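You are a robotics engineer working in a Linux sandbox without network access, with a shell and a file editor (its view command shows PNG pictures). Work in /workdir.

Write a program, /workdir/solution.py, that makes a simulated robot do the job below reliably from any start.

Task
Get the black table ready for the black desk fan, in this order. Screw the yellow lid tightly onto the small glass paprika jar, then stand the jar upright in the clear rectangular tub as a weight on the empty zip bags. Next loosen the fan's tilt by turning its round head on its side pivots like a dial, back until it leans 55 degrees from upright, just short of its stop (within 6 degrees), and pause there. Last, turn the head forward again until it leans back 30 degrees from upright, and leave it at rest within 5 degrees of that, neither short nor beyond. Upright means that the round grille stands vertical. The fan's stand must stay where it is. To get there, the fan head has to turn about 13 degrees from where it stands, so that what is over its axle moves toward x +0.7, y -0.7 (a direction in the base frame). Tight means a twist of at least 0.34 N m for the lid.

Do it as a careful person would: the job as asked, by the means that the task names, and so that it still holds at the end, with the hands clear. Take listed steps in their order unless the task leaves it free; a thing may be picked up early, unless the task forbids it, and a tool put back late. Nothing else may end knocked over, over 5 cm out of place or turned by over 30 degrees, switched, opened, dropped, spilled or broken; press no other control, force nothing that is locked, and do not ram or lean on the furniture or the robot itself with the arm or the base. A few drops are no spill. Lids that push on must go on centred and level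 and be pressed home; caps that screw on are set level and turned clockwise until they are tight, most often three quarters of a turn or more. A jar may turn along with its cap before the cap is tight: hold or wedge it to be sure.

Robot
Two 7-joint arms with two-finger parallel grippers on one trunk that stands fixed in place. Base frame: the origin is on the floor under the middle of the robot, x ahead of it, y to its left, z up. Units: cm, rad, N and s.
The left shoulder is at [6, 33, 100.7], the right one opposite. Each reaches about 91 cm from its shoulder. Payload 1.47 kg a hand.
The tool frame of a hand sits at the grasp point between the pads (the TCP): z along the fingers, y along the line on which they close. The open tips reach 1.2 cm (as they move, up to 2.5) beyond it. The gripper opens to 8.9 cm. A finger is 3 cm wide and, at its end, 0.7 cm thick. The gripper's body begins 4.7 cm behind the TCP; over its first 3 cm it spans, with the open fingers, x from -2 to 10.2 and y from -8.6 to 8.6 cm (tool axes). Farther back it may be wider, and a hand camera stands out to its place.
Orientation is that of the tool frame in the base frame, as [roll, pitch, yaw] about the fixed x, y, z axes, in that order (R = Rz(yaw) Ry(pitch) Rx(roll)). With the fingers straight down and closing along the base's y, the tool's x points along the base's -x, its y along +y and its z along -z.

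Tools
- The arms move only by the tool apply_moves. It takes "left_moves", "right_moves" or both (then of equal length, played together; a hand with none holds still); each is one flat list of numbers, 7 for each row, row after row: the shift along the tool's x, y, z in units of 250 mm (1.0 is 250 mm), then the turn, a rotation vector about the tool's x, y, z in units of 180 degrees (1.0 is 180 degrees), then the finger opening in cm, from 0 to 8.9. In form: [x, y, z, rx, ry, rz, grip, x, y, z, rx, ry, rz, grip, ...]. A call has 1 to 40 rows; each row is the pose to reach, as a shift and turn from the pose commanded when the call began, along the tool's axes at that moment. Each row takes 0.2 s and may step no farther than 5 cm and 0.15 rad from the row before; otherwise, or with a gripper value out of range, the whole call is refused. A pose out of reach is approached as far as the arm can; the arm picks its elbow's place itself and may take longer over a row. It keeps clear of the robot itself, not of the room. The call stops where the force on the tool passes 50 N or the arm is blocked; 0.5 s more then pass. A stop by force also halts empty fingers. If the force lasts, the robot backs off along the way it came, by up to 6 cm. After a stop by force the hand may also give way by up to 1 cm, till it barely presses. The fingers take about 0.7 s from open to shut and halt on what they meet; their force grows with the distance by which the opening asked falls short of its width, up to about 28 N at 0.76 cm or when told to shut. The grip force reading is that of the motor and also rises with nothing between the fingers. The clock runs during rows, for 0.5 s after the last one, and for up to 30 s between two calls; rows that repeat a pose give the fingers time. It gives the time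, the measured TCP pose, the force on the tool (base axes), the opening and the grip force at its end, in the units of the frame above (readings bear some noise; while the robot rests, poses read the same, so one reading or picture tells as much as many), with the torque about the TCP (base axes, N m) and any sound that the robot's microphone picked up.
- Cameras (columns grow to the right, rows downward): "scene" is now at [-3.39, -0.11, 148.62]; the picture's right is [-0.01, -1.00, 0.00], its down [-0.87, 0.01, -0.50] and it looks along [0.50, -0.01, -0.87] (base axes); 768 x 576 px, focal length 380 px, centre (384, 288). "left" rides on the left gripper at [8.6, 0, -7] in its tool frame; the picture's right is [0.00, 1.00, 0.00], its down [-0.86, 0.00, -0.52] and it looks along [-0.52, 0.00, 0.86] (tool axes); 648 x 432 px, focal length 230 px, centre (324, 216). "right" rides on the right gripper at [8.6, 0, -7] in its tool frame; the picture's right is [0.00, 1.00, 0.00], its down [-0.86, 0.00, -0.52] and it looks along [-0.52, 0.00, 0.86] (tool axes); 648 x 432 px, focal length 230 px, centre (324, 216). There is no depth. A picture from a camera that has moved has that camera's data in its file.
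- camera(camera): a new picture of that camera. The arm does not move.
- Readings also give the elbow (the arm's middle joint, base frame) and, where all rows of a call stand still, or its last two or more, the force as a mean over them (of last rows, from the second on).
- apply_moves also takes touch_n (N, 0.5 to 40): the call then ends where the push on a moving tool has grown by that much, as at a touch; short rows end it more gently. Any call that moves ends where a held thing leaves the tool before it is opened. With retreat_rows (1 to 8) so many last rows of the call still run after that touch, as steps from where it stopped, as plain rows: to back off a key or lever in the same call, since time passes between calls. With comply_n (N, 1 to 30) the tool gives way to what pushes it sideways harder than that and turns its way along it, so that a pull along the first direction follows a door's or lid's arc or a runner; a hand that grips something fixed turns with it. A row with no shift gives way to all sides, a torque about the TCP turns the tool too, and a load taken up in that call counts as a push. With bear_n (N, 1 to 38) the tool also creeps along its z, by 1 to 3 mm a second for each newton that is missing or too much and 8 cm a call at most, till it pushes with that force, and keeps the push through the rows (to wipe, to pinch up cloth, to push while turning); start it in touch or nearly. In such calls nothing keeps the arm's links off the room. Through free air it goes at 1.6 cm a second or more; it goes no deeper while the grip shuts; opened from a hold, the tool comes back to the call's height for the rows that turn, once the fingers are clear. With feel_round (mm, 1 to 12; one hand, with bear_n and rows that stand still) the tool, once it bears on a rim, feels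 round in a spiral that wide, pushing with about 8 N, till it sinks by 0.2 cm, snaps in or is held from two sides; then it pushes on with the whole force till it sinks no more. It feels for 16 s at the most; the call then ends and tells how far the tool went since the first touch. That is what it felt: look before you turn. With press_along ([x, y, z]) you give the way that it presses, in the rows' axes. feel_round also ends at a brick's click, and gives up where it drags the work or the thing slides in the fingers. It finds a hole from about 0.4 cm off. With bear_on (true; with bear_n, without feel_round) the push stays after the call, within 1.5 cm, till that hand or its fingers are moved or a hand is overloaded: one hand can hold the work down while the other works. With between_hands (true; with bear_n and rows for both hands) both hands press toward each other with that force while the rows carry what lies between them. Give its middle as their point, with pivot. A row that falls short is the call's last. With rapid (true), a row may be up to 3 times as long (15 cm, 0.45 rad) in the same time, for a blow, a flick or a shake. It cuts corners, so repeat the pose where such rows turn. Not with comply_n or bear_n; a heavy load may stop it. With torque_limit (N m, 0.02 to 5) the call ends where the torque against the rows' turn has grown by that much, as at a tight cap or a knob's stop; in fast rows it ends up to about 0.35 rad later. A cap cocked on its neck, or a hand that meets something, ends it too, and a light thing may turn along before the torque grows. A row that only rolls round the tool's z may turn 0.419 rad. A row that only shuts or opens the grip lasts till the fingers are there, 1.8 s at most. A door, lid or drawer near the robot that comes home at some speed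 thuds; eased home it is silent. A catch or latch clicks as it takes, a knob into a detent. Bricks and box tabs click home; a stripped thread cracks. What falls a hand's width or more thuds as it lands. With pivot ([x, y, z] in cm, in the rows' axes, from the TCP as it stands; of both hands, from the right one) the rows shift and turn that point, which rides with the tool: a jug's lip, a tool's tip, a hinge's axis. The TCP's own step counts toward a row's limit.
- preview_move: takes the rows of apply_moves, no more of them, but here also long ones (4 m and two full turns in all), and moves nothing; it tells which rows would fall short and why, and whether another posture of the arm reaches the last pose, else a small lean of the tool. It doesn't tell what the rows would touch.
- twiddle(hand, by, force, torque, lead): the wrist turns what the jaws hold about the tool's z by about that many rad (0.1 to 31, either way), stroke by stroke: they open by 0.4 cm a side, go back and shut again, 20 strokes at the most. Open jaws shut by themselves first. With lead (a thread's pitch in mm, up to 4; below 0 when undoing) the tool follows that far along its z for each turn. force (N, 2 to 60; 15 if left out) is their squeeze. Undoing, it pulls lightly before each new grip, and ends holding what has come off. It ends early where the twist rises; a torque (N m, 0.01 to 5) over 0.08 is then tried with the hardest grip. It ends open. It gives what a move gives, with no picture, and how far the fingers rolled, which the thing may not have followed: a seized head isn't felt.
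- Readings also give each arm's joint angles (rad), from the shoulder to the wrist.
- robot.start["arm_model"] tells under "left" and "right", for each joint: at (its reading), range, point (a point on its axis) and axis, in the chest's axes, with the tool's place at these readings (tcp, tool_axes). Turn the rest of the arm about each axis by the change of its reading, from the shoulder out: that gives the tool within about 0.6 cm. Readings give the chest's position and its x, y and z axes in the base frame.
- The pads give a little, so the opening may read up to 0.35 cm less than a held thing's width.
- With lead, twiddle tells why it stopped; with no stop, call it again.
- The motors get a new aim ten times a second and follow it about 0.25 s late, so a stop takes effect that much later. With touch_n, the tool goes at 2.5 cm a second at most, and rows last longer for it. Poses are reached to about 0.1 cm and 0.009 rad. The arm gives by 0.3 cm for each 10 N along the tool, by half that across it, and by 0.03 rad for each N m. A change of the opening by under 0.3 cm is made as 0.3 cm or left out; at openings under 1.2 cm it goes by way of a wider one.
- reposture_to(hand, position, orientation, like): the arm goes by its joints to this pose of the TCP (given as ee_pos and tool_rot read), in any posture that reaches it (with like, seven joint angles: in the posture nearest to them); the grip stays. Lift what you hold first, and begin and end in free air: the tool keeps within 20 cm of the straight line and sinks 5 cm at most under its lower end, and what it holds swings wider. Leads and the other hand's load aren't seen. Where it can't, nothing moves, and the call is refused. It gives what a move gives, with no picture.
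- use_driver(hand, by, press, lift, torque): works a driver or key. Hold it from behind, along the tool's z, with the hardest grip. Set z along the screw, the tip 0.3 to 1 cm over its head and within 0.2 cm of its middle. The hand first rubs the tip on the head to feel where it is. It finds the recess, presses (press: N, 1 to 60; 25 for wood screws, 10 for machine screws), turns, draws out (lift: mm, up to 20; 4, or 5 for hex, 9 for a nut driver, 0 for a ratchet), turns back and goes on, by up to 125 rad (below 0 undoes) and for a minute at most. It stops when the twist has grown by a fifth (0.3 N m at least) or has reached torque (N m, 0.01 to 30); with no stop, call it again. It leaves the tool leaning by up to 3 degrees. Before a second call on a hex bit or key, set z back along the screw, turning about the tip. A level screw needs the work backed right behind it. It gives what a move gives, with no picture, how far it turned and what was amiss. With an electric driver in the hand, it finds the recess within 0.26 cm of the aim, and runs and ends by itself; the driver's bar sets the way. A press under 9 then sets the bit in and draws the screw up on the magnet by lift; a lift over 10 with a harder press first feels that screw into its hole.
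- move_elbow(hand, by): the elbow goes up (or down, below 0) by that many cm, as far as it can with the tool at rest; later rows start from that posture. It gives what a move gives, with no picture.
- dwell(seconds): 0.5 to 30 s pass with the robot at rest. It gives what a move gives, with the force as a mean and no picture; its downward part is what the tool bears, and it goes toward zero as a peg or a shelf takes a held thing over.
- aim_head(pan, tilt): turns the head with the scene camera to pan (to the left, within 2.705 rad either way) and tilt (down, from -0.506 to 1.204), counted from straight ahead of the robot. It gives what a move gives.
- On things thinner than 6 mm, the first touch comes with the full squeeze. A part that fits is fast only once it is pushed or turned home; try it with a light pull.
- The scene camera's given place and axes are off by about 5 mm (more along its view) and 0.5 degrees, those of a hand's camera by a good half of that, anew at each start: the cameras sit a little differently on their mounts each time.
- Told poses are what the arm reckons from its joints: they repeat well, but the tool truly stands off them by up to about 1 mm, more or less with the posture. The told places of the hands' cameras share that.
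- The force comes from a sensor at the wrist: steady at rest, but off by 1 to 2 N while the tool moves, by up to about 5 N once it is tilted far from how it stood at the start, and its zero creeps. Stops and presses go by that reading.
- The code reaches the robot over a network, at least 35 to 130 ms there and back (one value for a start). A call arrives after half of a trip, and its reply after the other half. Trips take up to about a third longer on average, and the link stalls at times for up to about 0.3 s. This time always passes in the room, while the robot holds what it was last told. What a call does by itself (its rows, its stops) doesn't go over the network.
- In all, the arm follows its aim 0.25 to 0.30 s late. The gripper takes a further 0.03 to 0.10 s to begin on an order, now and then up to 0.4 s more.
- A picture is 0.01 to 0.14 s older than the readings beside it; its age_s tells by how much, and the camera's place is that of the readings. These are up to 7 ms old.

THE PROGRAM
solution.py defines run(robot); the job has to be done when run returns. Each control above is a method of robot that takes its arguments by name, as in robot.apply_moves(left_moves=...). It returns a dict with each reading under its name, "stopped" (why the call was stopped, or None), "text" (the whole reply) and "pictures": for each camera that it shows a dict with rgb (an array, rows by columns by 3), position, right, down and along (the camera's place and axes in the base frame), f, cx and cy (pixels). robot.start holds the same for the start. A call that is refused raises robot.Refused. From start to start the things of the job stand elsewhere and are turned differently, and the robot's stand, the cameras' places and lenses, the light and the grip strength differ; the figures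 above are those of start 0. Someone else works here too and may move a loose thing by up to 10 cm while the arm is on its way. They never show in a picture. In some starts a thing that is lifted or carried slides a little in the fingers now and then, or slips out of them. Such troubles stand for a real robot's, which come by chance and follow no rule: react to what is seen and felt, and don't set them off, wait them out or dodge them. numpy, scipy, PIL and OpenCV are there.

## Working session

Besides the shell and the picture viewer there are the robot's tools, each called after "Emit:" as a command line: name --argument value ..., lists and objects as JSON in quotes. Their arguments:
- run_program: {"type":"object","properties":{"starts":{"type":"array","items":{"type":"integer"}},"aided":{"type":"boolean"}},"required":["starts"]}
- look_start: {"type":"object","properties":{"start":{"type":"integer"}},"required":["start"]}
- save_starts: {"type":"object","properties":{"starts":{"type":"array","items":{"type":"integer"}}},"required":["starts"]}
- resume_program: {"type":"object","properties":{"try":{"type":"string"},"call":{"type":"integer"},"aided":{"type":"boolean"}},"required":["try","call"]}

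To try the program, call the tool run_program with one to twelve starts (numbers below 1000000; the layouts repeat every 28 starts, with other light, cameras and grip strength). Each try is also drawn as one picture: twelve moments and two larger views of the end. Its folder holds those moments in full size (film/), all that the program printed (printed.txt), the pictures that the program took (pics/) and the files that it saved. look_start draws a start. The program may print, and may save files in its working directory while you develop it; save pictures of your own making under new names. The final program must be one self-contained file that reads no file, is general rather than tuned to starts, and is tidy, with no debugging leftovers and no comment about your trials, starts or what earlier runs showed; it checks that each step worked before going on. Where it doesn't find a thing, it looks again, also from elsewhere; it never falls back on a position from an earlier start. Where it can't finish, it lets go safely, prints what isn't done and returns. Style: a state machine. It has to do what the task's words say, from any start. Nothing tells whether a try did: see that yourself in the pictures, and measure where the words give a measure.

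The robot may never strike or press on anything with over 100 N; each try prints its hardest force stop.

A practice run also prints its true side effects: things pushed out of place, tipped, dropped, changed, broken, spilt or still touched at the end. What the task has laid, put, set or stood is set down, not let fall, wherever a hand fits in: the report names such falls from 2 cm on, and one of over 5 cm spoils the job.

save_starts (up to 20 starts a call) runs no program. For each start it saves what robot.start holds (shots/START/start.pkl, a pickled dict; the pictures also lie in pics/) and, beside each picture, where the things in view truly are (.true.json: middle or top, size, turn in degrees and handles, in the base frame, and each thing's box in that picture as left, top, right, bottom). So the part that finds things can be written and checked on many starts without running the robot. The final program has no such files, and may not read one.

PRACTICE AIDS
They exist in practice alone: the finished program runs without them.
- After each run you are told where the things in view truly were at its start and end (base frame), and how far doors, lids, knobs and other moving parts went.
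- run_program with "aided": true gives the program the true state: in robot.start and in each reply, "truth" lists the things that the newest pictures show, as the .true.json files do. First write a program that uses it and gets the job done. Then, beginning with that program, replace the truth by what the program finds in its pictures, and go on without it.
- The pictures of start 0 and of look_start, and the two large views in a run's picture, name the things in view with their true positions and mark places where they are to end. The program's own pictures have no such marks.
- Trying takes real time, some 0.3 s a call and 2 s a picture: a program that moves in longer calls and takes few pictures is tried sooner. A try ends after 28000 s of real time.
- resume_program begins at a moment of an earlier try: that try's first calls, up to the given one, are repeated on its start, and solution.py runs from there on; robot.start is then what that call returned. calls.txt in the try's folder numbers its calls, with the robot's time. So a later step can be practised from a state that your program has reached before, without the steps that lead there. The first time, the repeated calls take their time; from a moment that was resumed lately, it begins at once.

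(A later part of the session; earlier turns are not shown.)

```bash
cd /workdir && cat src/00_head.py && cat src/10_vis.py
```

```text
"""Screw the lid onto the paprika jar, stand the jar in the tub, work the fan's tilt.

Lengths are in cm, angles in rad, forces in N, all in the robot's base frame.
"""
import math
from collections import Counter
from dataclasses import dataclass
from itertools import product

import cv2
import numpy as np
from scipy.ndimage import maximum_filter
from scipy.spatial.transform import Rotation

UP = np.array([0.0, 0.0, 1.0])

# The things of the job.
TABLE_Z = 72.0
LID_RADIUS, LID_HEIGHT = 1.95, 1.8
JAR_RADIUS, JAR_HEIGHT, CAPPED_HEIGHT = 2.15, 10.0, 10.4
TUB_LENGTH, TUB_WIDTH, TUB_HEIGHT = 26.0, 15.1, 6.1
FAN_RADIUS, FAN_AXLE_HEIGHT = 9.1, 10.6

# What is asked.
BACK_TILT, FINAL_TILT = math.radians(55), math.radians(30)
TIGHT_TORQUE = 0.34

# The robot.
SHOULDER = {"left": np.array([6.0, 33.0, 100.7]), "right": np.array([6.0, -33.0, 100.7])}
WIDE_OPEN = 8.9
FINGERTIP = 2.4
HAND_CAMERA = np.array([8.6, 0.0, -7.0])


class Setback(Exception):
    """A step did not work out."""


# ---------------------------------------------------------------- geometry

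def unit(v):
    v = np.asarray(v, float)
    return v / np.linalg.norm(v)


def heading(angle):
    return np.array([math.cos(angle), math.sin(angle), 0.0])


def azimuth(v):
    return math.atan2(v[1], v[0])


def level_distance(p, q):
    return math.hypot(p[0] - q[0], p[1] - q[1])


def at_height(p, z):
    return np.array([p[0], p[1], z], float)


def frame(z, x):
    """Tool axes with the fingers along z and the camera as nearly as can be toward x."""
    z = unit(z)
    x = unit(x - z * np.dot(x, z))
    return np.column_stack([x, np.cross(z, x), z])


def down(yaw):
    """Fingers straight down, the camera on the side that yaw points to."""
    return frame(-UP, heading(yaw))


def sideways(yaw):
    """Fingers toward yaw and a little downward, the camera on top."""
    return frame(heading(yaw) - UP * 0.266, UP)


def bearing(hand, position):
    """The way from the shoulder to a place: the yaw at which the wrist is in the middle of its range."""
    return azimuth(position - SHOULDER[hand])


def to_lean_and_yaw(axes, middle):
    """Tool axes as a lean from straight down and a yaw within half a turn of middle."""
    normal = np.cross(-UP, axes[:, 2])
    size = np.linalg.norm(normal)
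    lean = normal / size * math.atan2(size, -axes[2, 2]) if size > 1e-9 else np.zeros(3)
    yaw = azimuth(Rotation.from_rotvec(-lean).apply(axes[:, 0]))
    return np.array([lean[0], lean[1], middle + math.remainder(yaw - middle, math.tau)])


def from_lean_and_yaw(c):
    return Rotation.from_rotvec([c[0], c[1], 0]).as_matrix() @ down(c[2])


def circle(centre, radius, u=(1, 0, 0), v=(0, 1, 0), count=36):
    t = np.linspace(0, math.tau, count, endpoint=False)[:, None]
    return centre + radius * (np.cos(t) * u + np.sin(t) * v)


@dataclass
class Fan:
    """The fan: middle of its axle, the way that it leans back to, and how far."""
    pivot: np.ndarray
    yaw: float
    tilt: float

    @property
    def back(self):
        return heading(self.yaw)

    @property
    def axle(self):
        return heading(self.yaw + math.pi / 2)

    @property
    def top(self):
        return self.back * math.sin(self.tilt) + UP * math.cos(self.tilt)

    @property
    def front(self):
        return UP * math.sin(self.tilt) - self.back * math.cos(self.tilt)

    def point(self, up, out):
        return self.pivot + self.top * up + self.front * out

    def ring(self, radius, out, count=36):
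        return circle(self.point(0, out), radius, self.axle, self.top, count)

    def outline(self):
        rings = [(FAN_RADIUS, 0), (8.2, 1.5), (5, 2.8), (2.5, 3.3), (7.7, -2.3), (3, -7)]
        posts = [self.pivot + self.axle * side - UP * drop - self.back * drop * 0.22
                 for side in (-10.3, 10.3) for drop in range(-1, 11)]
        return np.vstack([self.ring(*r) for r in rings] + posts)


@dataclass
class Tub:
    """The tub: middle of its foot and the way of its long sides."""
    middle: np.ndarray
    yaw: float

    def contains(self, point, margin=0.0):
        offset = point - self.middle
        return (abs(offset @ heading(self.yaw)) < TUB_LENGTH / 2 + margin
                and abs(offset @ heading(self.yaw + math.pi / 2)) < TUB_WIDTH / 2 + margin)

    def outline(self):
        along, across = heading(self.yaw) * TUB_LENGTH / 2, heading(self.yaw + math.pi / 2) * TUB_WIDTH / 2
        t = np.linspace(-1, 1, 20)[:, None]
        sides = [along * t + across * s for s in (-1, 1)] + [across * t + along * s for s in (-1, 1)]
        return np.vstack(sides) + self.middle + UP * TUB_HEIGHT


def jar_outline(foot):
    return np.vstack([circle(foot + UP * h, JAR_RADIUS, count=16) for h in np.linspace(1, JAR_HEIGHT, 7)])


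def cup_outline(foot):
    return np.vstack([circle(foot + UP * h, 2.7 + 0.11 * h, count=24) for h in np.linspace(1, 15, 8)])


def clearance(position, axes, opening, points):
    """Least distance from the hand, taken as a few boxes in tool axes, to the points."""
    half = opening / 2
    boxes = [((-1.5, -half - 1.6, -2.5), (1.5, half + 1.6, FINGERTIP)),
             ((-2.0, -half / 2 - 6.3, -9.0), (2.0, half / 2 + 6.3, -2.5)),
             ((0.0, -4.5, -11.0), (10.2, 4.5, -4.7)),
             ((-4.5, -4.5, -25.0), (4.5, 4.5, -8.0))]
    local = (points - position) @ axes
    least = math.inf
    for low, high in boxes:
        beyond = np.maximum(np.array(low) - local, local - np.array(high))
        gap = np.linalg.norm(np.maximum(beyond, 0), axis=1) + np.minimum(beyond.max(axis=1), 0)
        least = min(least, gap.min())
    return least


# ---------------------------------------------------------------- seeing

class View:
    """A picture with its camera. shift corrects the camera's told place, in its own axes."""

    def __init__(self, picture, slack, shift=(0, 0, 0)):
        self.slack = slack
        self.rgb = np.asarray(picture["rgb"], np.float32)
        self.axes = np.column_stack([picture["right"], picture["down"], picture["along"]])
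        self.eye = np.asarray(picture["position"], float) + self.axes @ shift
        self.focal, self.centre = float(picture["f"]), np.array([picture["cx"], picture["cy"]], float) - 0.5
        self.blurred = {}

        # The way that edges run, as a doubled angle, so that clutter sums to nothing.
        tone = cv2.GaussianBlur(np.sqrt(self.rgb + 8), (0, 0), 0.7)
        gx, gy = cv2.Scharr(tone, -1, 1, 0) / 32, cv2.Scharr(tone, -1, 0, 1) / 32
        xx, yy, xy = (gx * gx).mean(axis=2), (gy * gy).mean(axis=2), (gx * gy).mean(axis=2)
        strength = np.sqrt((xx + yy) * (xx + yy + 0.25)) + 1e-4
        self.edges = np.dstack([yy - xx, -2 * xy]) / strength[..., None]

        red, green, blue = np.moveaxis(self.rgb, 2, 0)
        self.yellow = np.clip((np.minimum(red, green) - blue) / (np.maximum(red, green) + 30) * 5 - 0.6, 0, 1)

    def project(self, points):
        local = (points - self.eye) @ self.axes
        return self.centre + self.focal * local[..., :2] / np.maximum(local[..., 2:], 0.1)

    @staticmethod
    def sample(layer, pixels):
        count = pixels.size // 2
        sheet = np.resize(pixels.astype(np.float32), (count // 512 + 1, 512, 2))
        values = cv2.remap(layer, sheet, None, cv2.INTER_LINEAR)
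        return values.reshape(-1, *layer.shape[2:])[:count].reshape(*pixels.shape[:-1], *layer.shape[2:])

    def blur_for(self, step, place):
        """The blur, in pixels, that suits a search with this step around this place."""
        distance = np.linalg.norm(at_height(place, TABLE_Z + 6) - self.eye)
        return 0.35 * int(np.clip(step * self.focal / distance, 2, 12))

    def support(self, points, tangents, blur):
        """How well the picture's edges follow the contour points, from -1 to 1."""
        if blur not in self.blurred:
            self.blurred[blur] = cv2.GaussianBlur(self.edges, (0, 0), blur)
        pixels = self.project(points)
        dx, dy = np.moveaxis(self.project(points + 0.05 * tangents) - pixels, -1, 0)
        along, askew = np.moveaxis(self.sample(self.blurred[blur], pixels), -1, 0)
        return ((along * (dx * dx - dy * dy) + askew * 2 * dx * dy) / (dx * dx + dy * dy + 1e-9)).mean(axis=-1)


def headings(yaws):
    return np.stack([np.cos(yaws), np.sin(yaws), 0 * yaws], axis=-1)


def on_table(poses, height):
    return poses[..., None, :3] * [1, 1, 0] + UP * (TABLE_Z + height)


@dataclass
class RoundShape:
    """An upright round thing; a pose is the middle of its foot."""
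    arcs: list     # radius, height, first and last angle from the side that faces the eye
    wall: list     # radius and height along its side
    yellow: list   # distance toward the eye and height of spots that are yellow

    def __call__(self, view, poses, blur):
        toward = (view.eye - poses[..., None, :]) * [1, 1, 0]
        distance = np.linalg.norm(toward, axis=-1, keepdims=True) + 1e-6
        near = toward / distance
        aside = np.cross(UP, near)
        points, tangents = [], []
        for radius, height, first, last in self.arcs:
            t = np.linspace(first, last, round((last - first) * 4))[:, None]
            points.append(UP * height + radius * (np.cos(t) * near + np.sin(t) * aside))
            tangents.append(np.cos(t) * aside - np.sin(t) * near)
        radius, height = np.array(self.wall).T[..., None]
        cosine = np.minimum(radius / distance, 1)
        for side in (-1, 1):
            outward = cosine * near + side * np.sqrt(1 - cosine ** 2) * aside
            points.append(UP * height + radius * outward)
            tangents.append(UP + outward * (radius[-1] - radius[0]) / (height[-1] - height[0]))
        score = view.support(poses[..., None, :] + np.concatenate(points, -2), np.concatenate(tangents, -2), blur)
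        if self.yellow:
            out, height = np.array(self.yellow).T[..., None]
            spots = view.project(poses[..., None, :] + near * out + UP * height)
            score = score * np.minimum(0.3 + 1.4 * view.sample(view.yellow, spots).mean(axis=-1), 1)
        return score


def lid_parts(z):
    """Arcs, wall and yellow spots of the lid with its lower edge at the height z."""
    return ([(1.93, z + 1.75, -3.0, 3.0), (1.9, z, -1.0, 1.0)], [(1.97, z + 0.7), (1.97, z + 1.3)],
            [(1.9, z + 0.6), (1.9, z + 1.2), (0.9, z + 1.8), (-0.9, z + 1.8)])


LABEL_ARCS = [(2.15, 0.8, -1.2, 1.2), (2.12, 5.9, -1.2, 1.2), (1.85, 6.9, -1.0, 1.0)]
MOUTH_ARCS = [(1.65, JAR_HEIGHT, -3.0, 3.0), (1.3, 8.4, 2.2, 4.1)]
JAR_WALL = [(2.2, h) for h in np.arange(0.8, 7.6, 0.6)]
CAP_ARCS, _, CAP_SPOTS = lid_parts(CAPPED_HEIGHT - LID_HEIGHT)

lid_shape = RoundShape(*lid_parts(0))
open_jar_shape = RoundShape(LABEL_ARCS + MOUTH_ARCS, JAR_WALL, [])
capped_jar_shape = RoundShape(LABEL_ARCS + CAP_ARCS, JAR_WALL, CAP_SPOTS)
cup_shape = RoundShape([(4.3, 15.0, -3.0, 3.0), (4.2, 13.0, -3.0, 3.0), (2.45, 0.55, -3.0, 3.0)],
                       [(2.75 + 0.11 * h, h) for h in range(1, 11)], [])


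def tub_shape(view, poses, blur):
    """The tub's rim, a rectangle with round corners; a pose is x, y and yaw."""
    corner = 3.3
    half = np.array([TUB_LENGTH, TUB_WIDTH]) / 2 - corner
    angles = np.repeat(np.arange(16) * math.tau / 16, [6, 1, 1, 1, 12, 1, 1, 1] * 2)
    normals = np.column_stack([np.cos(angles), np.sin(angles)]).round(6)
    rim = half * np.sign(normals) + corner * normals
    for axis, count in ((0, 12), (1, 6)):
        rim[normals[:, axis] == 0, axis] = np.tile(np.linspace(-1, 1, count), 2) * half[axis]
    along, across = headings(poses[..., 2:3]), headings(poses[..., 2:3] + math.pi / 2)
    points = on_table(poses, TUB_HEIGHT) + along * rim[:, :1] + across * rim[:, 1:]
    return view.support(points, across * normals[:, :1] - along * normals[:, 1:], blur)


# Radius, distance before the axle and number of points of the grille's rim, wire ring and hub.
FAN_RINGS = [(8.7, 0.35, 48), (9.1, 0.35, 48), (8.75, -0.35, 24), (9.1, -0.35, 24), (8.17, 1.42, 64),
             (1.87, 3.3, 20), (2.27, 3.25, 20), (2.55, 2.95, 12)]


def fan_shape(view, poses, blur):
    """The rings of the fan's grille; a pose is x, y, yaw and tilt."""
    back, axle = headings(poses[..., 2:3]), headings(poses[..., 2:3] + math.pi / 2)
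    sine, cosine = np.sin(poses[..., 3:4, None]), np.cos(poses[..., 3:4, None])
    top, front = back * sine + UP * cosine, UP * sine - back * cosine
    rings = np.array([(radius, out, k * math.tau / count) for radius, out, count in FAN_RINGS for k in range(count)])
    radius, out, t = rings[::5 if poses.size > 1000 else 1].T[..., None]
    points = on_table(poses, FAN_AXLE_HEIGHT) + front * out + radius * (np.cos(t) * axle + np.sin(t) * top)
    return view.support(points, np.cos(t) * top - np.sin(t) * axle, blur)


def search(views, shape, ranges, keep_off=()):
    """The best pose on the grid that the ranges span, x and y first, and how well it matches."""
    poses = np.stack(np.meshgrid(*ranges, indexing="ij"), axis=-1)
    step = ranges[0][1] - ranges[0][0]
    total = 0
    for view in views:
        blur = view.blur_for(step, [ranges[0].mean(), ranges[1].mean()])
        scores = np.stack([shape(view, row, blur) for row in poses])
        reach = 2 * round(view.slack / step) + 1
        total = total + 0.9 * maximum_filter(scores, (reach, reach) + (1,) * (scores.ndim - 2)) + 0.1 * scores
    for other in keep_off:
        total[np.linalg.norm(poses[..., :2] - other[:2], axis=-1) < 3.5] = -1
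    return poses.reshape(total.size, -1)[total.argmax()], total.max() / len(views)


def refine(views, shape, pose, steps):
    """Climb from the pose to the nearest best match, with ever shorter steps."""
    ways = np.array(list(product(*[(0, -s, s) if s else (0,) for s in steps])))
    for scale in (1, 0.5, 0.25, 0.1):
        for _ in range(12):
            scores = np.mean([shape(view, pose + ways * scale, view.blur_for(2 * steps[0] * scale, pose))
                              for view in views], axis=0)
            pose = pose + ways[scores.argmax()] * scale
            if scores.argmax() == 0:
                break
    return pose, scores.max()


def around(middle, reach, step):
    return middle + np.arange(-round(reach / step), round(reach / step) + 1) * step


def spot(views, shape, least, keep_off=(), z=TABLE_Z):
    """Roughly where a round thing stands, anywhere within reach on the table; None if not seen."""
    foot, score = search(views, shape, [np.arange(24, 76, 0.4), np.arange(-40, 32, 0.4), [z]], keep_off)
    note('   spot', np.round(foot, 1), round(score, 2), least)
    return foot if score > least else None


def pinpoint(views, shape, least, near, reach=12.0):
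    """Just where a round thing stands, within reach of a place; None if not seen."""
    foot, _ = search(views, shape, [around(near[0], reach, 0.25), around(near[1], reach, 0.25), [near[2]]])
    foot, score = refine(views, shape, foot, [0.15, 0.15, 0])
    note('   pinpoint', np.round(foot, 2), round(score, 2), least)
    return foot if score > least else None


def lid_depth(view, position, axes):
    """How far along the fingers the lower edge of the lid that they hold lies from the TCP."""
    side, depth = np.meshgrid(around(0, 0.4, 0.05), around(2.65, 2.0, 0.05))
    scores = lid_shape(view, position + side[..., None] * axes[:, 1] + depth[..., None] * axes[:, 2], 0.7)
    note('   depth', depth.flat[scores.argmax()].round(2), scores.max().round(2))
    return depth.flat[scores.argmax()]


def find_tub(views):
    pose, score = search(views, tub_shape, [np.arange(24, 60, 0.8), np.arange(-4, 42, 0.8), np.arange(-1.5, 1.6, 0.1)])
    note('   tub', np.round(pose, 2), round(score, 2))
    return Tub(at_height(pose, TABLE_Z), pose[2]) if score > 0.25 else None


def find_fan(views, near=None):
    if near is None:
        pose, score = search(views, fan_shape, [np.arange(46, 80, 0.8), np.arange(-38, 0, 0.8),
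                                                np.arange(-1.8, 0.3, 0.2), [0.55, 0.75, 0.95]])
    else:
        pose, _ = search(views, fan_shape, [around(near.pivot[0], 4, 0.5), around(near.pivot[1], 4, 0.5),
                                            around(near.yaw, 0.24, 0.12), np.arange(0.2, 1.15, 0.1)])
        pose, score = refine(views, fan_shape, pose, [0.4, 0.4, 0.06, 0.06])
    note('   fan', np.round(pose * [1, 1, 1, 57.3], 2), round(score, 2))
    return Fan(at_height(pose, TABLE_Z + FAN_AXLE_HEIGHT), pose[2], pose[3]) if score > 0.24 else None


def camera_shift(views, feet, height):
    """From where one thing seems to be with the camera on several sides of it: its true place,
    the camera's shift from its told place, and the largest misfit."""
    rows = []
    for view, foot in zip(views, feet):
        ray = foot + UP * height - view.eye
        slide = view.axes[:, :2] - np.outer(ray / ray[2], view.axes[2, :2])
        rows.append(np.hstack([np.eye(2), -slide[:2]]))
    system, seen = np.vstack(rows), np.concatenate([foot[:2] for foot in feet])
    answer = np.linalg.lstsq(system, seen, rcond=None)[0]
    return at_height(answer, feet[0][2]), np.array([*answer[2:], 0.0]), np.abs(system @ answer - seen).max()
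```

```bash
cd /workdir && cat src/20_body.py
```

```text
# ---------------------------------------------------------------- the robot

class Body:
    """Moves and readings of the robot, in terms of poses in the base frame."""

    def __init__(self, robot):
        self.robot = robot
        self.reading = robot.start
        self.opening = {hand: WIDE_OPEN for hand in SHOULDER}
        self.camera_shift = {}

    def do(self, control, **arguments):
        try:
            self.reading = getattr(self.robot, control)(**arguments)
        except self.robot.Refused as refusal:
            raise Setback(f"{control} was refused: {refusal}") from None
        return self.reading

    def position(self, hand):
        return np.array(self.reading[hand + "_ee_pos"], float)

    def axes(self, hand):
        return Rotation.from_euler("xyz", self.reading[hand + "_tool_rot"]).as_matrix()

    def force(self, hand):
        return np.array(self.reading[hand + "_wrist_force"], float)

    def twist(self, hand):
        return self.reading[hand + "_moment"][2]

    def width(self, hand):
        return self.reading[hand + "_gripper_width"]

    def encode(self, hand, steps):
        """The argument for rows of (shift in cm, turn in rad), both in tool axes."""
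        rows = [[*np.divide(shift, 25), *np.divide(turn, math.pi), self.opening[hand]] for shift, turn in steps]
        return {hand + "_moves": [float(value) for row in rows for value in row]}

    def step_to(self, hand, position, axes):
        now = self.axes(hand)
        return now.T @ (position - self.position(hand)), Rotation.from_matrix(now.T @ axes).as_rotvec()

    def rows(self, hand, steps, **options):
        """Play the rows; tells why they stopped, or None."""
        return self.do("apply_moves", **self.encode(hand, steps), **options)["stopped"]

    def reaches(self, hand, poses):
        steps = [self.step_to(hand, *pose) for pose in poses]
        return "fall short" not in self.robot.preview_move(**self.encode(hand, steps))["text"]

    def hold_still(self, hand, count=1, **options):
        return self.rows(hand, [(np.zeros(3), np.zeros(3))] * count, **options)

    def set_grip(self, hand, opening):
        self.opening[hand] = opening
        self.hold_still(hand)
        return self.width(hand)

    def glide(self, hand, position, axes=None, step=4.0, settle=0, **options):
        """Go straight to a pose; tells why the move stopped, or None."""
        axes = self.axes(hand) if axes is None else axes
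        for _ in range(6):
            here = self.position(hand)
            start = to_lean_and_yaw(self.axes(hand), bearing(hand, here))
            change = to_lean_and_yaw(axes, bearing(hand, position)) - start
            count = max(1, math.ceil(np.linalg.norm(position - here) / step),
                        math.ceil((abs(change[2]) + np.linalg.norm(change[:2])) / 0.13))
            shares = [k / count for k in range(1, count + 1)] + [1.0] * settle
            last_part = len(shares) <= 36
            steps = [self.step_to(hand, here + (position - here) * s, from_lean_and_yaw(start + change * s))
                     for s in (shares if last_part else shares[:24])]
            stopped = self.rows(hand, steps, **options)
            if stopped or last_part:
                break
        return stopped

    def move(self, hand, position, axes=None, within=0.6, **options):
        """Go straight to a pose through free air and make sure that the hand got there."""
        axes = self.axes(hand) if axes is None else axes
        for _ in range(3):
            stopped = self.glide(hand, position, axes, **options)
            if stopped:
                raise Setback(f"the {hand} hand was stopped: {stopped}")
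            turned = Rotation.from_matrix(axes.T @ self.axes(hand)).magnitude()
            if np.linalg.norm(self.position(hand) - position) < within and turned < within / 15 + 0.01:
                return
        raise Setback(f"the {hand} hand does not reach {np.round(position, 1)}")

    def rise(self, hand, z):
        if self.position(hand)[2] < z - 0.5:
            self.glide(hand, at_height(self.position(hand), z))

    def reposture(self, hand, position, axes, like):
        """Go to a pose in a given posture, or straight there if the robot finds no such way."""
        orientation = Rotation.from_matrix(axes).as_euler("xyz")
        try:
            stopped = self.do("reposture_to", hand=hand, position=[float(v) for v in position],
                              orientation=[float(v) for v in orientation], like=like)["stopped"]
        except Setback:
            stopped = self.glide(hand, position, axes)
        if stopped:
            raise Setback(f"the {hand} arm was stopped: {stopped}")

    def picture(self, camera):
        picture = self.robot.camera(camera=camera)["pictures"][camera]
        if camera in self.camera_shift:
            return View(picture, 0.1, self.camera_shift[camera])
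        return View(picture, 0.9 if camera == "scene" else 0.45)

    def picture_from(self, position, axes):
        """A picture by the right hand, from as near to the pose as it gets."""
        stopped = self.glide("right", position, axes, settle=1)
        if stopped:
            raise Setback(f"the right hand was stopped: {stopped}")
        return self.picture("right")

    def look(self, target, direction, distance, yaw):
        """A picture of the target, seen along the direction and clear of the hand's own fingers."""
        axes = frame(direction, heading(yaw)) @ frame([-math.sin(0.36), 0, math.cos(0.36)], heading(0)).T
        return self.picture_from(target - unit(direction) * distance - axes @ HAND_CAMERA, axes)

    def look_round(self, foot, height):
        """Three pictures from over a place, each with the camera on another side of it."""
        middle = bearing("right", foot)
        sense = math.copysign(1, self.axes("right")[:, 0] @ heading(middle + math.pi / 2))
        return [self.picture_from(foot + UP * height, down(middle + turn * sense)) for turn in (1.9, 0, -1.9)]
```

```bash
cd /workdir && sed -n 1,290p src/30_job.py
```

```text
# ---------------------------------------------------------------- the job

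TRAVEL_Z = 103.0
PARKED = {"left": (np.array([24.0, 50.0, 113.0]), down(0.3)), "right": (np.array([40.0, -38.0, 106.0]), down(-0.5))}
POSTURE = {"left": [-0.5, -0.7, -0.1, 2.2, 0.0, 1.6, 0.0], "right": [-0.2, -0.5, 0.0, 2.2, 0.0, 1.4, 0.3]}

# The left hand turns by these poses from pointing down to pointing sideways, as it takes the jar.
LEFT_TURN = [(np.array([37.0, 26.0, 106.0]), down(1.0)), (np.array([43.0, 20.0, 102.0]), sideways(0.6))]

# Sets of looks at the table, taken in turn: x and y looked at, direction, distance, yaw.
SURVEYS = [[(45, -12, [0.1, 0.55, -1], 42, -1.8), (46, -4, [0.1, -0.45, -1], 40, 1.8), (47, -8, [0.55, 0, -1], 42, 2.6)],
           [(48, -16, [0.4, 0.3, -1], 40, -1.5), (46, -6, [-0.2, 0, -1], 38, 0.6), (48, -4, [0.4, -0.3, -1], 40, 2.3)]]

# Heights of the TCP over the foot of what it takes.
LID_GRIP, JAR_GRIP, SIDE_GRIP = 2.65, 6.6, 3.5
SEATED_LID_Z = TABLE_Z + 8.85
BAGS_Z = TABLE_Z + 0.6
CARRY_Z = TABLE_Z + TUB_HEIGHT + JAR_GRIP + 4
STROKE, LEAST_TURN = 1.2, 3.0
MOST_VISITS = 8

STEPS = {"lid": "the lid is not screwed tight",
         "jar": "the jar does not stand in the tub",
         "back": "the fan's head has not paused at 55 degrees",
         "forward": "the fan's head is not left at 30 degrees"}


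def seen(thing, name):
    if thing is None:
        raise Setback(f"the {name} is not in sight")
    return thing


class Job:
    """The state machine. Each state is a method that returns the next one."""

    def __init__(self, robot):
        self.body = Body(robot)
        self.visits = Counter()
        self.done = set()
        self.lid = self.jar = self.cup = self.tub = self.fan = self.fan_home = None
        self.capped = False     # the lid sits on the jar, tight or not
        self.turned = 0.0       # how far it has been screwed on
        self.rest = None        # a pose in which the right hand can set down what it carries
        self.lid_depth = None   # how the lid looked in the fingers when it was taken
        self.side = 0.0         # the way that the left hand points when it holds the jar
        self.barred_sides = []  # ways in which it has turned out not to reach
        self.trail = []         # the poses by which it has come in, to go back by
        self.last_attempt = None  # the tilt that the last push at the fan aimed for, and from which side

    def run(self):
        state = self.survey
        while state:
            self.visits[state.__name__] += 1
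            if self.visits[state.__name__] > MOST_VISITS:
                state = self.give_up
            note('STATE', state.__name__)
            try:
                state = state()
            except Setback as setback:
                note('SETBACK', setback)
                print(f"{state.__name__}: {setback}")
                state = self.recover
        print("; ".join(f"NOT DONE: {text}" for step, text in STEPS.items() if step not in self.done) or "All done.")

    # ------------------------------------------------------------ helpers

    def obstacles(self):
        cup = [] if self.cup is None else [cup_outline(self.cup)]
        return np.vstack([self.fan.outline(), self.tub.outline()] + cup)

    def free_yaw(self, grasp, opening, points):
        """The yaw in which the right hand has the most room for a grasp from above."""
        turns = np.arange(-2.3, 2.35, 0.1)
        middle = bearing("right", grasp)
        return middle + max(turns, key=lambda turn: min(clearance(grasp, down(middle + turn), opening, points), 3.0)
                            - 0.05 * abs(turn + 0.6))

    def side_grasp(self, side):
        axes = sideways(side)
        return self.jar + UP * SIDE_GRIP - axes[:, 2] * 0.8, axes

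    def free_side(self):
        """The way from which the left hand takes the jar, so that both hands have room."""
        points, straight = self.obstacles(), bearing("left", self.jar)

        def room(side):
            position, axes = self.side_grasp(side)
            left = [clearance(position - axes[:, 2] * back, axes, 7.0, points) for back in (0, 4, 8)]
            right = [clearance(self.jar + UP * 11, down(side + turn), 5.2, points)
                     for turn in np.linspace(-STROKE, STROKE, 5) / 2]
            return min(*left, *right, 2.0) - 10 * sum(abs(side - barred) < 0.12 for barred in self.barred_sides)
        side = max(straight + np.arange(0.45, 1.06, 0.05), key=lambda s: room(s) - 0.2 * abs(s - straight - 0.55))
        note('   side', round(side, 2), round(side - straight, 2), round(room(side), 1))
        return side

    def holds(self, hand, radius):
        return abs(self.body.width(hand) - 2 * radius + 0.05) < 0.25

    def grip(self, hand, radius, name):
        width = self.body.set_grip(hand, 0)
        if not self.holds(hand, radius):
            raise Setback(f"the {hand} hand closed to {width} cm, which is not the {name}")

    def lower_freely(self, position, name):
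        if self.body.glide("right", position, touch_n=4):
            raise Setback(f"the right hand met something on its way down to the {name}")

    def lead_left(self, pose):
        self.body.move("left", *pose, within=1.0)
        self.trail.append(pose)

    def ready_left(self):
        if not self.trail:
            self.body.opening["left"] = 7.0
            for pose in LEFT_TURN:
                self.lead_left(pose)
            self.body.do("move_elbow", hand="left", by=30)

    def let_go(self, hand):
        """Open the hand if it is shut on something, and draw it clear along its fingers."""
        body = self.body
        if body.opening[hand] == 0 and body.width(hand) > 1:
            body.set_grip(hand, min(body.width(hand) + 2, WIDE_OPEN))
        if body.position(hand)[2] < TABLE_Z + 18 and not (hand == "left" and self.trail):
            body.glide(hand, body.position(hand) - body.axes(hand)[:, 2] * 7)

    def park(self, hand):
        body = self.body
        self.let_go(hand)
        while hand == "left" and self.trail:
            body.glide(hand, *self.trail.pop())
        body.rise(hand, TRAVEL_Z)
        body.opening[hand] = WIDE_OPEN
        body.reposture(hand, *PARKED[hand], POSTURE[hand])

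    def set_down(self):
        """Stand what the right hand carries in its resting place, however far it has slid."""
        body, (position, axes) = self.body, self.rest
        if level_distance(body.position("right"), position) > 1:
            body.rise("right", position[2] + 14)
            body.glide("right", at_height(position, body.position("right")[2]), axes, step=2.5)
        body.glide("right", at_height(body.position("right"), position[2] - 1.5), touch_n=3)

    def withdraw(self):
        """Clear both hands away, the left one first since it may lie under the right one."""
        body = self.body
        carrying = self.rest is not None and body.width("right") > 3
        if not carrying:
            self.let_go("right")
        if self.trail or not carrying:
            body.rise("right", TABLE_Z + 20)
            self.park("left")
        if carrying:
            self.set_down()
        self.rest = None
        self.park("right")

    # ------------------------------------------------------------ finding the things

    def survey(self):
        body = self.body
        if self.visits["survey"] == 1:
            self.withdraw()
            body.do("aim_head", pan=-0.1, tilt=1.0)
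        looks = SURVEYS[(self.visits["survey"] - 1) % len(SURVEYS)]
        views = [body.picture("scene")] + [body.look(at_height(look, TABLE_Z), *look[2:]) for look in looks]
        self.cup = spot(views, cup_shape, 0.3)
        self.tub = seen(find_tub(views), "tub")
        self.fan = seen(find_fan(views), "fan")
        if "jar" in self.done:
            return self.check_fan
        self.jar = spot(views, capped_jar_shape, 0.28) if self.visits["bring_lid"] else None
        if self.jar is not None:
            self.capped = True
            return self.pick_jar if "lid" in self.done else self.locate_jar
        self.lid = seen(spot(views, lid_shape, 0.35), "lid")
        others = [thing for thing in (self.lid, self.cup) if thing is not None]
        self.jar = seen(spot(views, open_jar_shape, 0.23, keep_off=others), "jar")
        self.capped, self.turned = False, 0.0
        self.done.clear()
        return self.locate_jar if body.camera_shift else self.calibrate

    def calibrate(self):
        """Seen from three sides, the lid tells how the right camera really sits on its mount."""
        views = self.body.look_round(self.lid, 18)
        feet = [seen(pinpoint([view], lid_shape, 0.3, self.lid), "lid") for view in views]
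        lid, shift, misfit = camera_shift(views, feet, LID_HEIGHT)
        note('   calibrated', lid.round(2), shift.round(2), round(misfit, 2))
        if misfit > 0.2 or level_distance(lid, self.lid) > 2:
            self.lid = feet[-1]
            return self.calibrate
        self.lid, self.body.camera_shift["right"] = lid, shift
        return self.locate_jar

    def jar_shape(self):
        return capped_jar_shape if self.capped else open_jar_shape

    def locate_jar(self):
        expected = self.jar
        self.body.rise("right", TABLE_Z + 19)
        self.jar = seen(pinpoint(self.body.look_round(expected, 19), self.jar_shape(), 0.25, expected), "jar")
        if level_distance(self.jar, expected) > 2:
            return self.locate_jar
        self.side = self.free_side()
        return self.bring_lid if self.rest or self.capped else self.pick_lid

    # ------------------------------------------------------------ the lid

    def pick_lid(self):
        body = self.body
        self.ready_left()
        yaw = self.free_yaw(self.lid + UP * LID_GRIP, 6.0, np.vstack([self.obstacles(), jar_outline(self.jar)]))
        body.opening["right"] = 6.0
        body.rise("right", TABLE_Z + 18)
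        for height, leeway in ((18, 0.25), (8, 0.4)):
            lid = seen(pinpoint([body.picture_from(self.lid + UP * height, down(yaw))], lid_shape, 0.3, self.lid), "lid")
            if level_distance(lid, self.lid) > leeway:
                self.lid = lid
                return self.pick_lid
        self.lower_freely(self.lid + UP * LID_GRIP, "lid")
        self.grip("right", LID_RADIUS, "lid")
        self.rest = body.position("right"), body.axes("right")
        self.lid_depth = lid_depth(body.picture("right"), *self.rest)
        return self.bring_lid

    def lid_bottom(self):
        """The height of the held lid's lower edge, allowing for its sliding in the fingers."""
        position, axes = self.body.position("right"), self.body.axes("right")
        slid = lid_depth(self.body.picture("right"), position, axes) - self.lid_depth
        return position[2] - (self.rest[0][2] - TABLE_Z) - slid

    def bring_lid(self):
        """The right hand waits over the jar, just so high that its camera sees the mouth."""
        body = self.body
        self.ready_left()
        body.rise("right", TABLE_Z + JAR_HEIGHT + LID_GRIP + 2)
        body.move("right", self.jar + UP * 18, down(self.side), step=2.5)
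        return self.hold_jar

    def hold_jar(self):
        body = self.body
        position, axes = self.side_grasp(self.side)
        along, leftward = axes[:, 2], heading(self.side + math.pi / 2)
        way = [(position + offset, axes) for offset in (UP * 10 + (leftward - along) * 12, (UP - along) * 8, -along * 6)]
        if not body.reaches("left", way + [(position, axes)]):
            self.barred_sides.append(self.side)
            self.side = self.free_side()
            return self.bring_lid
        for pose in way:
            if self.rest and not self.holds("right", LID_RADIUS):
                raise Setback("the lid has left the fingers")
            self.lead_left(pose)
            jar = pinpoint([body.picture("right")], self.jar_shape(), 0.2, self.jar, reach=1.5)
            if jar is None or level_distance(jar, self.jar) > 0.5:
                self.park("left")
                return self.locate_jar
        body.move("left", position, axes, step=1.5, within=0.15)
        self.grip("left", JAR_RADIUS, "jar")
        if self.capped:
            body.opening["right"] = 7.0
            self.lower_freely(self.jar + UP * 11.2, "lid")
        return self.screw_lid if self.capped else self.seat_lid

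    def seat_lid(self):
        body = self.body
        tries = self.visits["seat_lid"]
        gap = self.lid_bottom() - TABLE_Z - JAR_HEIGHT
        body.move("right", at_height(self.jar, body.position("right")[2] - gap + 0.6), down(self.side + STROKE / 2),
                  within=0.15, settle=1)
        body.hold_still("right", 3, bear_n=10, feel_round=min(2 + 2 * tries, 10))
        if not self.holds("right", LID_RADIUS):
            raise Setback("the lid has left the fingers")
        bottom = self.lid_bottom()
        note('   seated', round(bottom - SEATED_LID_Z, 2))
        if bottom > SEATED_LID_Z + 0.55:
            body.glide("right", body.position("right") + UP * 1.0)
            return self.seat_lid
        self.jar, self.capped, self.rest = at_height(body.position("right"), TABLE_Z), True, None
        return self.screw_lid

    def regrip_lid(self, height, sense=1):
        """Take the lid anew at the start of a stroke; tells the twist that the empty hand reads."""
        body = self.body
        if body.opening["right"] == 0:
            body.set_grip("right", 5.4)
        body.move("right", self.jar + UP * height, down(self.side + sense * STROKE / 2), within=0.35)
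        at_rest = body.twist("right")
```

```bash
cd /workdir && sed -n 291,520p src/30_job.py; echo ------; cat src/90_dev.py; echo -----; cat src/91_fault.py; echo ----; cat ed.py; echo ---; cat u2.py; echo ---; cat vv.py
```

```text
        self.grip("right", LID_RADIUS, "lid")
        return at_rest

    def stroke(self, sense, rows=12, **options):
        """One turn of the wrist, clockwise if sense is 1; tells whether the lid's resistance ended it."""
        body = self.body
        before = azimuth(body.axes("right")[:, 0])
        turn = [(np.zeros(3), UP * sense * STROKE * k / rows) for k in range(1, rows + 1)]
        stopped = body.rows("right", turn, **options)
        self.turned += math.remainder(before - azimuth(body.axes("right")[:, 0]), math.tau)
        if stopped and "torque" not in stopped:
            raise Setback(f"turning the lid was stopped: {stopped}")
        return bool(stopped)

    def screw_lid(self):
        for count in range(10):
            if count or self.body.opening["right"]:
                self.regrip_lid(11.2)
            if self.stroke(1, bear_n=8, torque_limit=0.25):
                cocked = self.turned < LEAST_TURN and self.visits["free_lid"] < 2
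                return self.free_lid if cocked else self.tighten_lid
        raise Setback("the lid turns without getting tight")

    def free_lid(self):
        """A lid that binds early sits cocked: turned back under a light press, it drops level."""
        for _ in range(math.ceil(max(self.turned, 0) / STROKE) + 1):
            self.regrip_lid(11.2, sense=-1)
            self.stroke(-1, bear_n=5)
        self.turned = 0.0
        return self.screw_lid

    def tighten_lid(self):
        body = self.body
        at_rest = self.regrip_lid(11.0)
        twists = []
        while len(twists) < 36 and max(twists, default=0) < 1.45 * TIGHT_TORQUE:
            body.rows("right", [(np.zeros(3), UP * 0.025)])
            twists.append(body.twist("right") - at_rest)
        note('   twists', np.round(twists, 2))
        if max(twists) < 1.2 * TIGHT_TORQUE:
            # The jar slips in the left hand, so the table has to help to hold it.
            self.regrip_lid(11.0)
            if not self.stroke(1, rows=36, bear_n=22, torque_limit=1.25 * TIGHT_TORQUE):
                self.regrip_lid(11.2)
                return self.screw_lid
        self.done.add("lid")
        self.let_go("right")
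        body.rise("right", TABLE_Z + 21)
        self.park("left")
        self.tub = find_tub([body.picture("scene")]) or self.tub
        return self.pick_jar

    # ------------------------------------------------------------ the jar

    def pick_jar(self):
        body = self.body
        self.jar = at_height(self.jar, BAGS_Z if self.tub.contains(self.jar) else TABLE_Z)
        yaw = self.free_yaw(self.jar + UP * JAR_GRIP, 6.5, self.obstacles())
        body.opening["right"] = 6.5
        body.rise("right", TABLE_Z + 21)
        for height, leeway in ((21, 0.3), (14, 0.4)):
            view = body.picture_from(self.jar + UP * height, down(yaw))
            jar = seen(pinpoint([view], capped_jar_shape, 0.25, self.jar), "jar with its lid")
            if level_distance(jar, self.jar) > leeway:
                self.jar = jar
                return self.pick_jar
        self.lower_freely(self.jar + UP * JAR_GRIP, "jar")
        self.grip("right", JAR_RADIUS, "jar")
        self.rest = body.position("right"), body.axes("right")
        return self.carry_jar

    def carry_jar(self):
        """Lift the jar and bring it up to the tub; if it slides, it would not clear the rim."""
        body, tub = self.body, self.tub
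        stops = [self.rest]
        if not tub.contains(self.jar, margin=6):
            across = heading(tub.yaw + math.pi / 2)
            beside = tub.middle + across * math.copysign(TUB_WIDTH / 2 + 5, across @ (self.jar - tub.middle))
            stops.append((beside + UP * JAR_GRIP, down(tub.yaw)))
        for position, axes in stops:
            body.move("right", at_height(position, CARRY_Z), axes, step=2.5, within=1)
            self.rest = position, axes
            if not self.holds("right", JAR_RADIUS):
                raise Setback("the jar has slid in the fingers")
        self.tub = seen(find_tub([body.picture("scene")]) or find_tub([body.picture("right")]), "tub")
        return self.place_jar

    def place_jar(self):
        body = self.body
        outward = (self.tub.middle - SHOULDER["right"]) * [1, 1, 0]
        goal = self.tub.middle - unit(outward) * np.clip(np.linalg.norm(outward) - 68, 0, 3)
        body.move("right", at_height(goal, CARRY_Z), down(self.tub.yaw), step=2.5, within=1.5)
        touched = (body.glide("right", goal + UP * (JAR_GRIP + 2.5), touch_n=3)
                   or body.glide("right", goal + UP * (JAR_GRIP - 1.6), touch_n=3, step=0.2))
        high = body.position("right")[2] > BAGS_Z + JAR_GRIP + 4.5 and self.holds("right", JAR_RADIUS)
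        if not touched or high or body.width("right") < 3:
            raise Setback("the jar did not come down on the bags")
        self.jar, self.rest = at_height(body.position("right"), BAGS_Z), None
        self.let_go("right")
        return self.check_jar

    def check_jar(self):
        body = self.body
        if not self.jar_stands(body.picture_from(self.jar + UP * 20, body.axes("right"))):
            raise Setback("the jar does not stand where it was set down")
        self.park("right")
        self.tub = seen(find_tub([body.picture("scene")]), "tub")
        if not self.tub.contains(self.jar, margin=-3):
            raise Setback("the jar is not in the middle of the tub")
        self.done.add("jar")
        return self.check_fan

    def jar_stands(self, view):
        return pinpoint([view], lid_shape, 0.25, self.jar + UP * (CAPPED_HEIGHT - LID_HEIGHT), reach=2) is not None

    # ------------------------------------------------------------ the fan

    def check_fan(self):
        body, fan = self.body, self.fan
        body.opening["right"] = WIDE_OPEN
        body.rise("right", TRAVEL_Z)
        looks = [(fan.axle * 0.8 + fan.back * 0.3 - UP * 0.8, 29, -1.9),
                 (fan.axle * 0.1 + fan.back * 0.1 - UP, 25, 0.2),
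                 (fan.axle * 0.1 + fan.back * 0.8 - UP * 0.8, 29, 2.0)]
        middle = bearing("right", fan.pivot)
        views = [body.look(fan.pivot, direction, distance, middle + turn) for direction, distance, turn in looks]
        self.fan = seen(find_fan(views, near=fan), "fan")
        self.fan_home = self.fan_home or self.fan
        body.rise("right", TRAVEL_Z)
        if "back" not in self.done:
            return self.tilt_back if self.fan.tilt < BACK_TILT - math.radians(3) else self.pause
        if abs(self.fan.tilt - FINAL_TILT) < math.radians(2.5):
            self.done.add("forward")
            return self.finish
        return self.tilt_back if self.fan.tilt < FINAL_TILT else self.tilt_forward

    def push_head(self, hand, axes, up, out, target, foot):
        """Turn the fan's head to the target tilt with shut fingertips, pushing at fan.point(up, out).

        The push is aimed at the table under the stand, foot cm behind the axle, so that the
        stand is pressed down rather than tipped or shoved.
        """
        body, fan = self.body, self.fan
        sense = 1 if target > fan.tilt else -1
        reach, contact = axes[:, 2] * FINGERTIP, fan.point(up, out)
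        aim = fan.back * foot - UP * FAN_AXLE_HEIGHT
        line = unit(fan.pivot + aim - contact)
        body.opening[hand] = 0
        body.move(hand, contact - reach - axes[:, 2] * 14, axes)
        body.move(hand, contact - reach - line * 2, axes)
        body.do("dwell", seconds=0.5)
        unloaded = body.force(hand)
        if not body.glide(hand, contact - reach + line * 1.5, axes, step=0.15, touch_n=2):
            raise Setback("the fingertips did not meet the fan's head")
        for _ in range(30):
            tip = body.position(hand) + reach - fan.pivot
            tip -= fan.axle * (tip @ fan.axle)
            radius, radial = np.linalg.norm(tip), unit(tip)
            tangent = np.cross(fan.axle, radial) * sense
            upward = tip * math.copysign(1, up)
            tilt = math.atan2(upward @ fan.back, upward[2]) + math.asin(out / radius) * math.copysign(1, up)
            to_go = (target - tilt) * sense * radius
            push, line = unloaded - body.force(hand), unit(aim - tip)
            note('   push', round(math.degrees(tilt), 1), np.round(push, 1), truth('fan head')['now'])
            if to_go < 0.05 or np.linalg.norm(push) > 30:
                break
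            wanted = max(push @ tangent, 3) * (line @ radial) / (line @ tangent)
            ease = np.clip((wanted - push @ radial) / 60, -0.15, 0.15)
            body.glide(hand, body.position(hand) + tangent * min(0.3, to_go) + radial * ease, axes, settle=2)
        body.glide(hand, body.position(hand) - line * 3, axes)
        body.move(hand, body.position(hand) - axes[:, 2] * 14, axes)

    def aim(self, target):
        """Where to push to: a little farther if the last push has ended short of the same target."""
        attempt = target, self.fan.tilt < target
        again, self.last_attempt = attempt == self.last_attempt, attempt
        return target + (np.clip(target - self.fan.tilt, -0.07, 0.07) if again else 0)

    def tilt_back(self):
        fan = self.fan
        axes = frame(heading(bearing("right", fan.pivot)) * 0.15 - UP, fan.axle)
        self.push_head("right", axes, 8.4, 0.58, self.aim(FINAL_TILT if "back" in self.done else BACK_TILT), 7.5)
        return self.check_fan

    def pause(self):
        self.body.do("dwell", seconds=3)
        self.done.add("back")
        return self.tilt_forward

    def tilt_forward(self):
        """The left hand pushes the grille's lower half, while the right one stops the stand from behind."""
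        body, fan = self.body, self.fan
        along = fan.axle * math.sin(0.52) - UP * math.cos(0.52)
        stop = at_height(fan.pivot + fan.axle * 2.5 + fan.back * 13.4, TABLE_Z + 1.2) - along * FINGERTIP
        body.opening["right"] = 0
        body.move("right", stop + fan.back * 3 + UP * 24, frame(along, fan.back))
        body.move("right", stop + fan.back * 1.5 + UP * 4)
        self.lower_freely(stop + fan.back * 1.5, "fan's stand")
        body.glide("right", stop, step=0.2)
        axes = frame(fan.back * math.sin(0.6) - UP * math.cos(0.6), fan.axle)
        self.push_head("left", axes, -6.5, 2.37, self.aim(FINAL_TILT), 0.5)
        body.move("right", stop + fan.back * 1.5)
        body.move("right", stop + fan.back * 3 + UP * 24)
        self.park("left")
        return self.check_fan

    # ------------------------------------------------------------ the end

    def finish(self):
        self.park("right")
        if not self.jar_stands(self.body.picture("scene")):
            self.done -= {"jar", "back", "forward"}
            raise Setback("the jar no longer stands in the tub")
        moved = level_distance(self.fan.pivot, self.fan_home.pivot)
        if moved > 1:
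            print(f"The fan's stand has moved by {moved:.1f} cm.")

    def recover(self):
        self.withdraw()
        return self.survey

    def give_up(self):
        try:
            self.withdraw()
        except Setback as setback:
            print(f"The hands are not clear: {setback}")


def run(robot):
    Job(robot).run()
------


# ---- dev shim
import pickle, inspect, time as _time
_log = open('log.txt', 'w', buffering=1)
_T = {}
_PICS = []
_S = ['']
def note(*a):
    if isinstance(a[0], str) and a[0] == 'STATE': _S[0] = a[1]
    print(*a, file=_log)
def truth(n): return _T.get(n, {'now': None})
class _Spy:
    def __init__(s, r):
        s.r, s.start, s.Refused, s.n, s.last = r, r.start, r.Refused, 0, {}
        s.see(r.start); s.read = r.start
    def see(s, r):
        for t in r.get('truth') or []:
            _T[t['name']] = t
        for k in ('lid', 'paprika jar', 'clear tub', 'fan head', 'clear cup'):
            if k in _T:
                t = _T[k]; v = (t['centre'], t.get('tilt'), t.get('yaw', t.get('now')))
                if s.last.get(k) != v: note('      T', k, *v)
                s.last[k] = v
    def __getattr__(s, name):
        def f(**kw):
            r = getattr(s.r, name)(**kw); s.n += 1
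            st = [x.function for x in inspect.stack(0)[2:8] if x.function not in ('run', 'do', 'rows', 'glide', '<module>', '_job_run')]
            h = 'left' if 'left_moves' in kw or kw.get('hand') == 'left' or kw.get('camera') == 'left' else 'right'
            if name == 'camera':
                c = kw['camera']; nm = '%03d_%s_%s' % (s.n, _S[0], c)
                note(s.n, 'pic', nm)
                p = r['pictures'][c]
                d = {'pic': {k: np.array(v) for k, v in p.items() if k != 'rgb'}, 'png': cv2.imencode('.png', p['rgb'])[1], 'truth': r.get('truth'), 'known': dict(_T),
                     'read': {k: v for k, v in s.read.items() if k.startswith(('left', 'right'))}}
                pickle.dump(d, open(nm + '.pkl', 'wb'))
            elif name == 'preview_move':
                note(s.n, 'preview', r['text'][:200])
            else:
                s.read = r
                opt = {k: v for k, v in kw.items() if not k.endswith('_moves') and k not in ('like', 'hand', 'position', 'orientation')}
                note(s.n, '/'.join(st[:2]), h[0], opt or '', r[h + '_ee_pos'], 'yaw %.2f' % to_lean_and_yaw(Rotation.from_euler('xyz', r[h + '_tool_rot']).as_matrix(), 0)[2], 'F', r[h + '_wrist_force'], 'Mz', r[h + '_moment'][2], 'w', r[h + '_gripper_width'], ('q', np.round(r[h + '_joint angles'], 1).tolist()) if name in ('reposture_to', 'move_elbow') or 'grip' in st else '', ('STOP ' + r['stopped'][:150]) if r['stopped'] else '',
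                     *[l for l in r['text'].split('\n') if 'sound' in l.lower() or 'heard' in l.lower()])
            s.see(r)
            return r
        return f
_job_run = run
def run(robot):
    try:
        _job_run(_Spy(robot))
    except Exception:
        import traceback; note(traceback.format_exc()); print(traceback.format_exc()[-300:])
    import resource; note('cpu', _time.process_time(), 'rss', resource.getrusage(0).ru_maxrss // 1024)
-----

def _once(name, fn, visit=1):
    orig = getattr(Job, name)
    def w(self):
        if self.visits[name] == visit:
            note('FAULT', name); fn(self)
        return orig(self)
    w.__name__ = name; setattr(Job, name, w)
def _drop(j):
    j.body.set_grip('right', 6); j.body.set_grip('right', 0)
def _shift(attr, d):
    def f(j): setattr(j, attr, getattr(j, attr) + np.array(d, float))
    return f
def _tub(j): j.tub = Tub(j.tub.middle + [5, -6, 0], j.tub.yaw + 0.2)
def _drop_at(d):
    def f(j): j.body.move('right', j.body.position('right') + d); _drop(j)
    return f
def _cock(j):
    b = j.body; b.set_grip('right', 5.4)
def _tilt_seat(self):
    b = self.body; a = Rotation.from_rotvec(heading(self.side + 0.6 + 1.57) * 0.2).as_matrix() @ down(self.side + 0.6)
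    b.move('right', self.jar + UP * 13.6 + a[:, 2] * -2.65 - UP * 2.65, a); b.hold_still('right', 3, bear_n=10, feel_round=4)
    self.capped, self.rest = True, None
    note('tilted', self.stroke(1, bear_n=8, torque_limit=0.25), self.turned); self.regrip_lid(11.2)
    return self.screw_lid
def _rim(j):
    j.body.move('right', at_height(j.tub.middle - heading(j.tub.yaw + 1.571) * 6.5, CARRY_Z)); _drop(j)
_spy_run = run
def run(robot):
    jar = [t for t in robot.start['truth'] if t['name'] == 'paprika jar'][0]['centre']
    key = round(jar[0], 1)
    if key == 39.9:
        _once('pick_lid', _shift('lid', (-4, -7, 0))); _once('bring_lid', _shift('jar', (3, 8, 0)))
        _once('pick_jar', _shift('jar', (-3, 8, 0))); _once('carry_jar', _tub)
    if key == 37.2: _once('hold_jar', _drop)
    if key == 37.3: _once('hold_jar', _drop_at([1.2, 1.0, 0]))
    if key == 42.0:
        orig = Job.seat_lid
        def seat_lid(self): return _tilt_seat(self) if self.visits['seat_lid'] == 1 else orig(self)
        Job.seat_lid = seat_lid
        _once('place_jar', _rim)
    Job.check_fan = lambda self: None
    _spy_run(robot)
----
def sub(f,a,b,n=1):
    s=open(f).read(); assert s.count(a)>=1,(f,a)
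    if n==1: assert s.count(a)==1,(f,a,s.count(a))
    open(f,'w').write(s.replace(a,b))
def between(f,a,b,new):
    s=open(f).read(); i=s.index(a); j=s.index(b,i); open(f,'w').write(s[:i]+new+s[j:])
H,V,B,J='src/00_head.py','src/10_vis.py','src/20_body.py','src/30_job.py'
---
from vv import *
fs=[sorted(glob.glob(r+'/*pick_lid_right.pkl'))[1] for r in glob.glob('runs/02[17]_*') if len(glob.glob(r+'/*pick_lid_right.pkl'))>1]
def prep(f):
    d=ds.load(f); v=View(d['pic'],0.1); return v,pinpoint([v],lid_shape,0,foot(d,'lid'),1.0)
U=[prep(f) for f in fs]; v,p=prep('runs/028_start97/065_pick_lid_right.pkl')
def arc(v,p,r,z,a):
    near=unit(at_height(v.eye-p,0)); aside=np.cross(UP,near); t=np.linspace(math.pi-a,math.pi+a,12)[:,None]
    return v.support(p+UP*z+r*(np.cos(t)*near+np.sin(t)*aside),np.cos(t)*aside-np.sin(t)*near,0.7)
for z in (0.2,0.4,1.75):
    print(z,' '.join('%.2f:%.2f/%.2f'%(r,arc(v,p,r,z,1.0),max(arc(a,b,r,z,1.0) for a,b in U)) for r in np.arange(1.35,1.85,0.07)))
---
exec(open('src/00_head.py').read()); exec(open('src/10_vis.py').read())
note=lambda *a: LAST.__setitem__(0,a)
LAST=[0]
```

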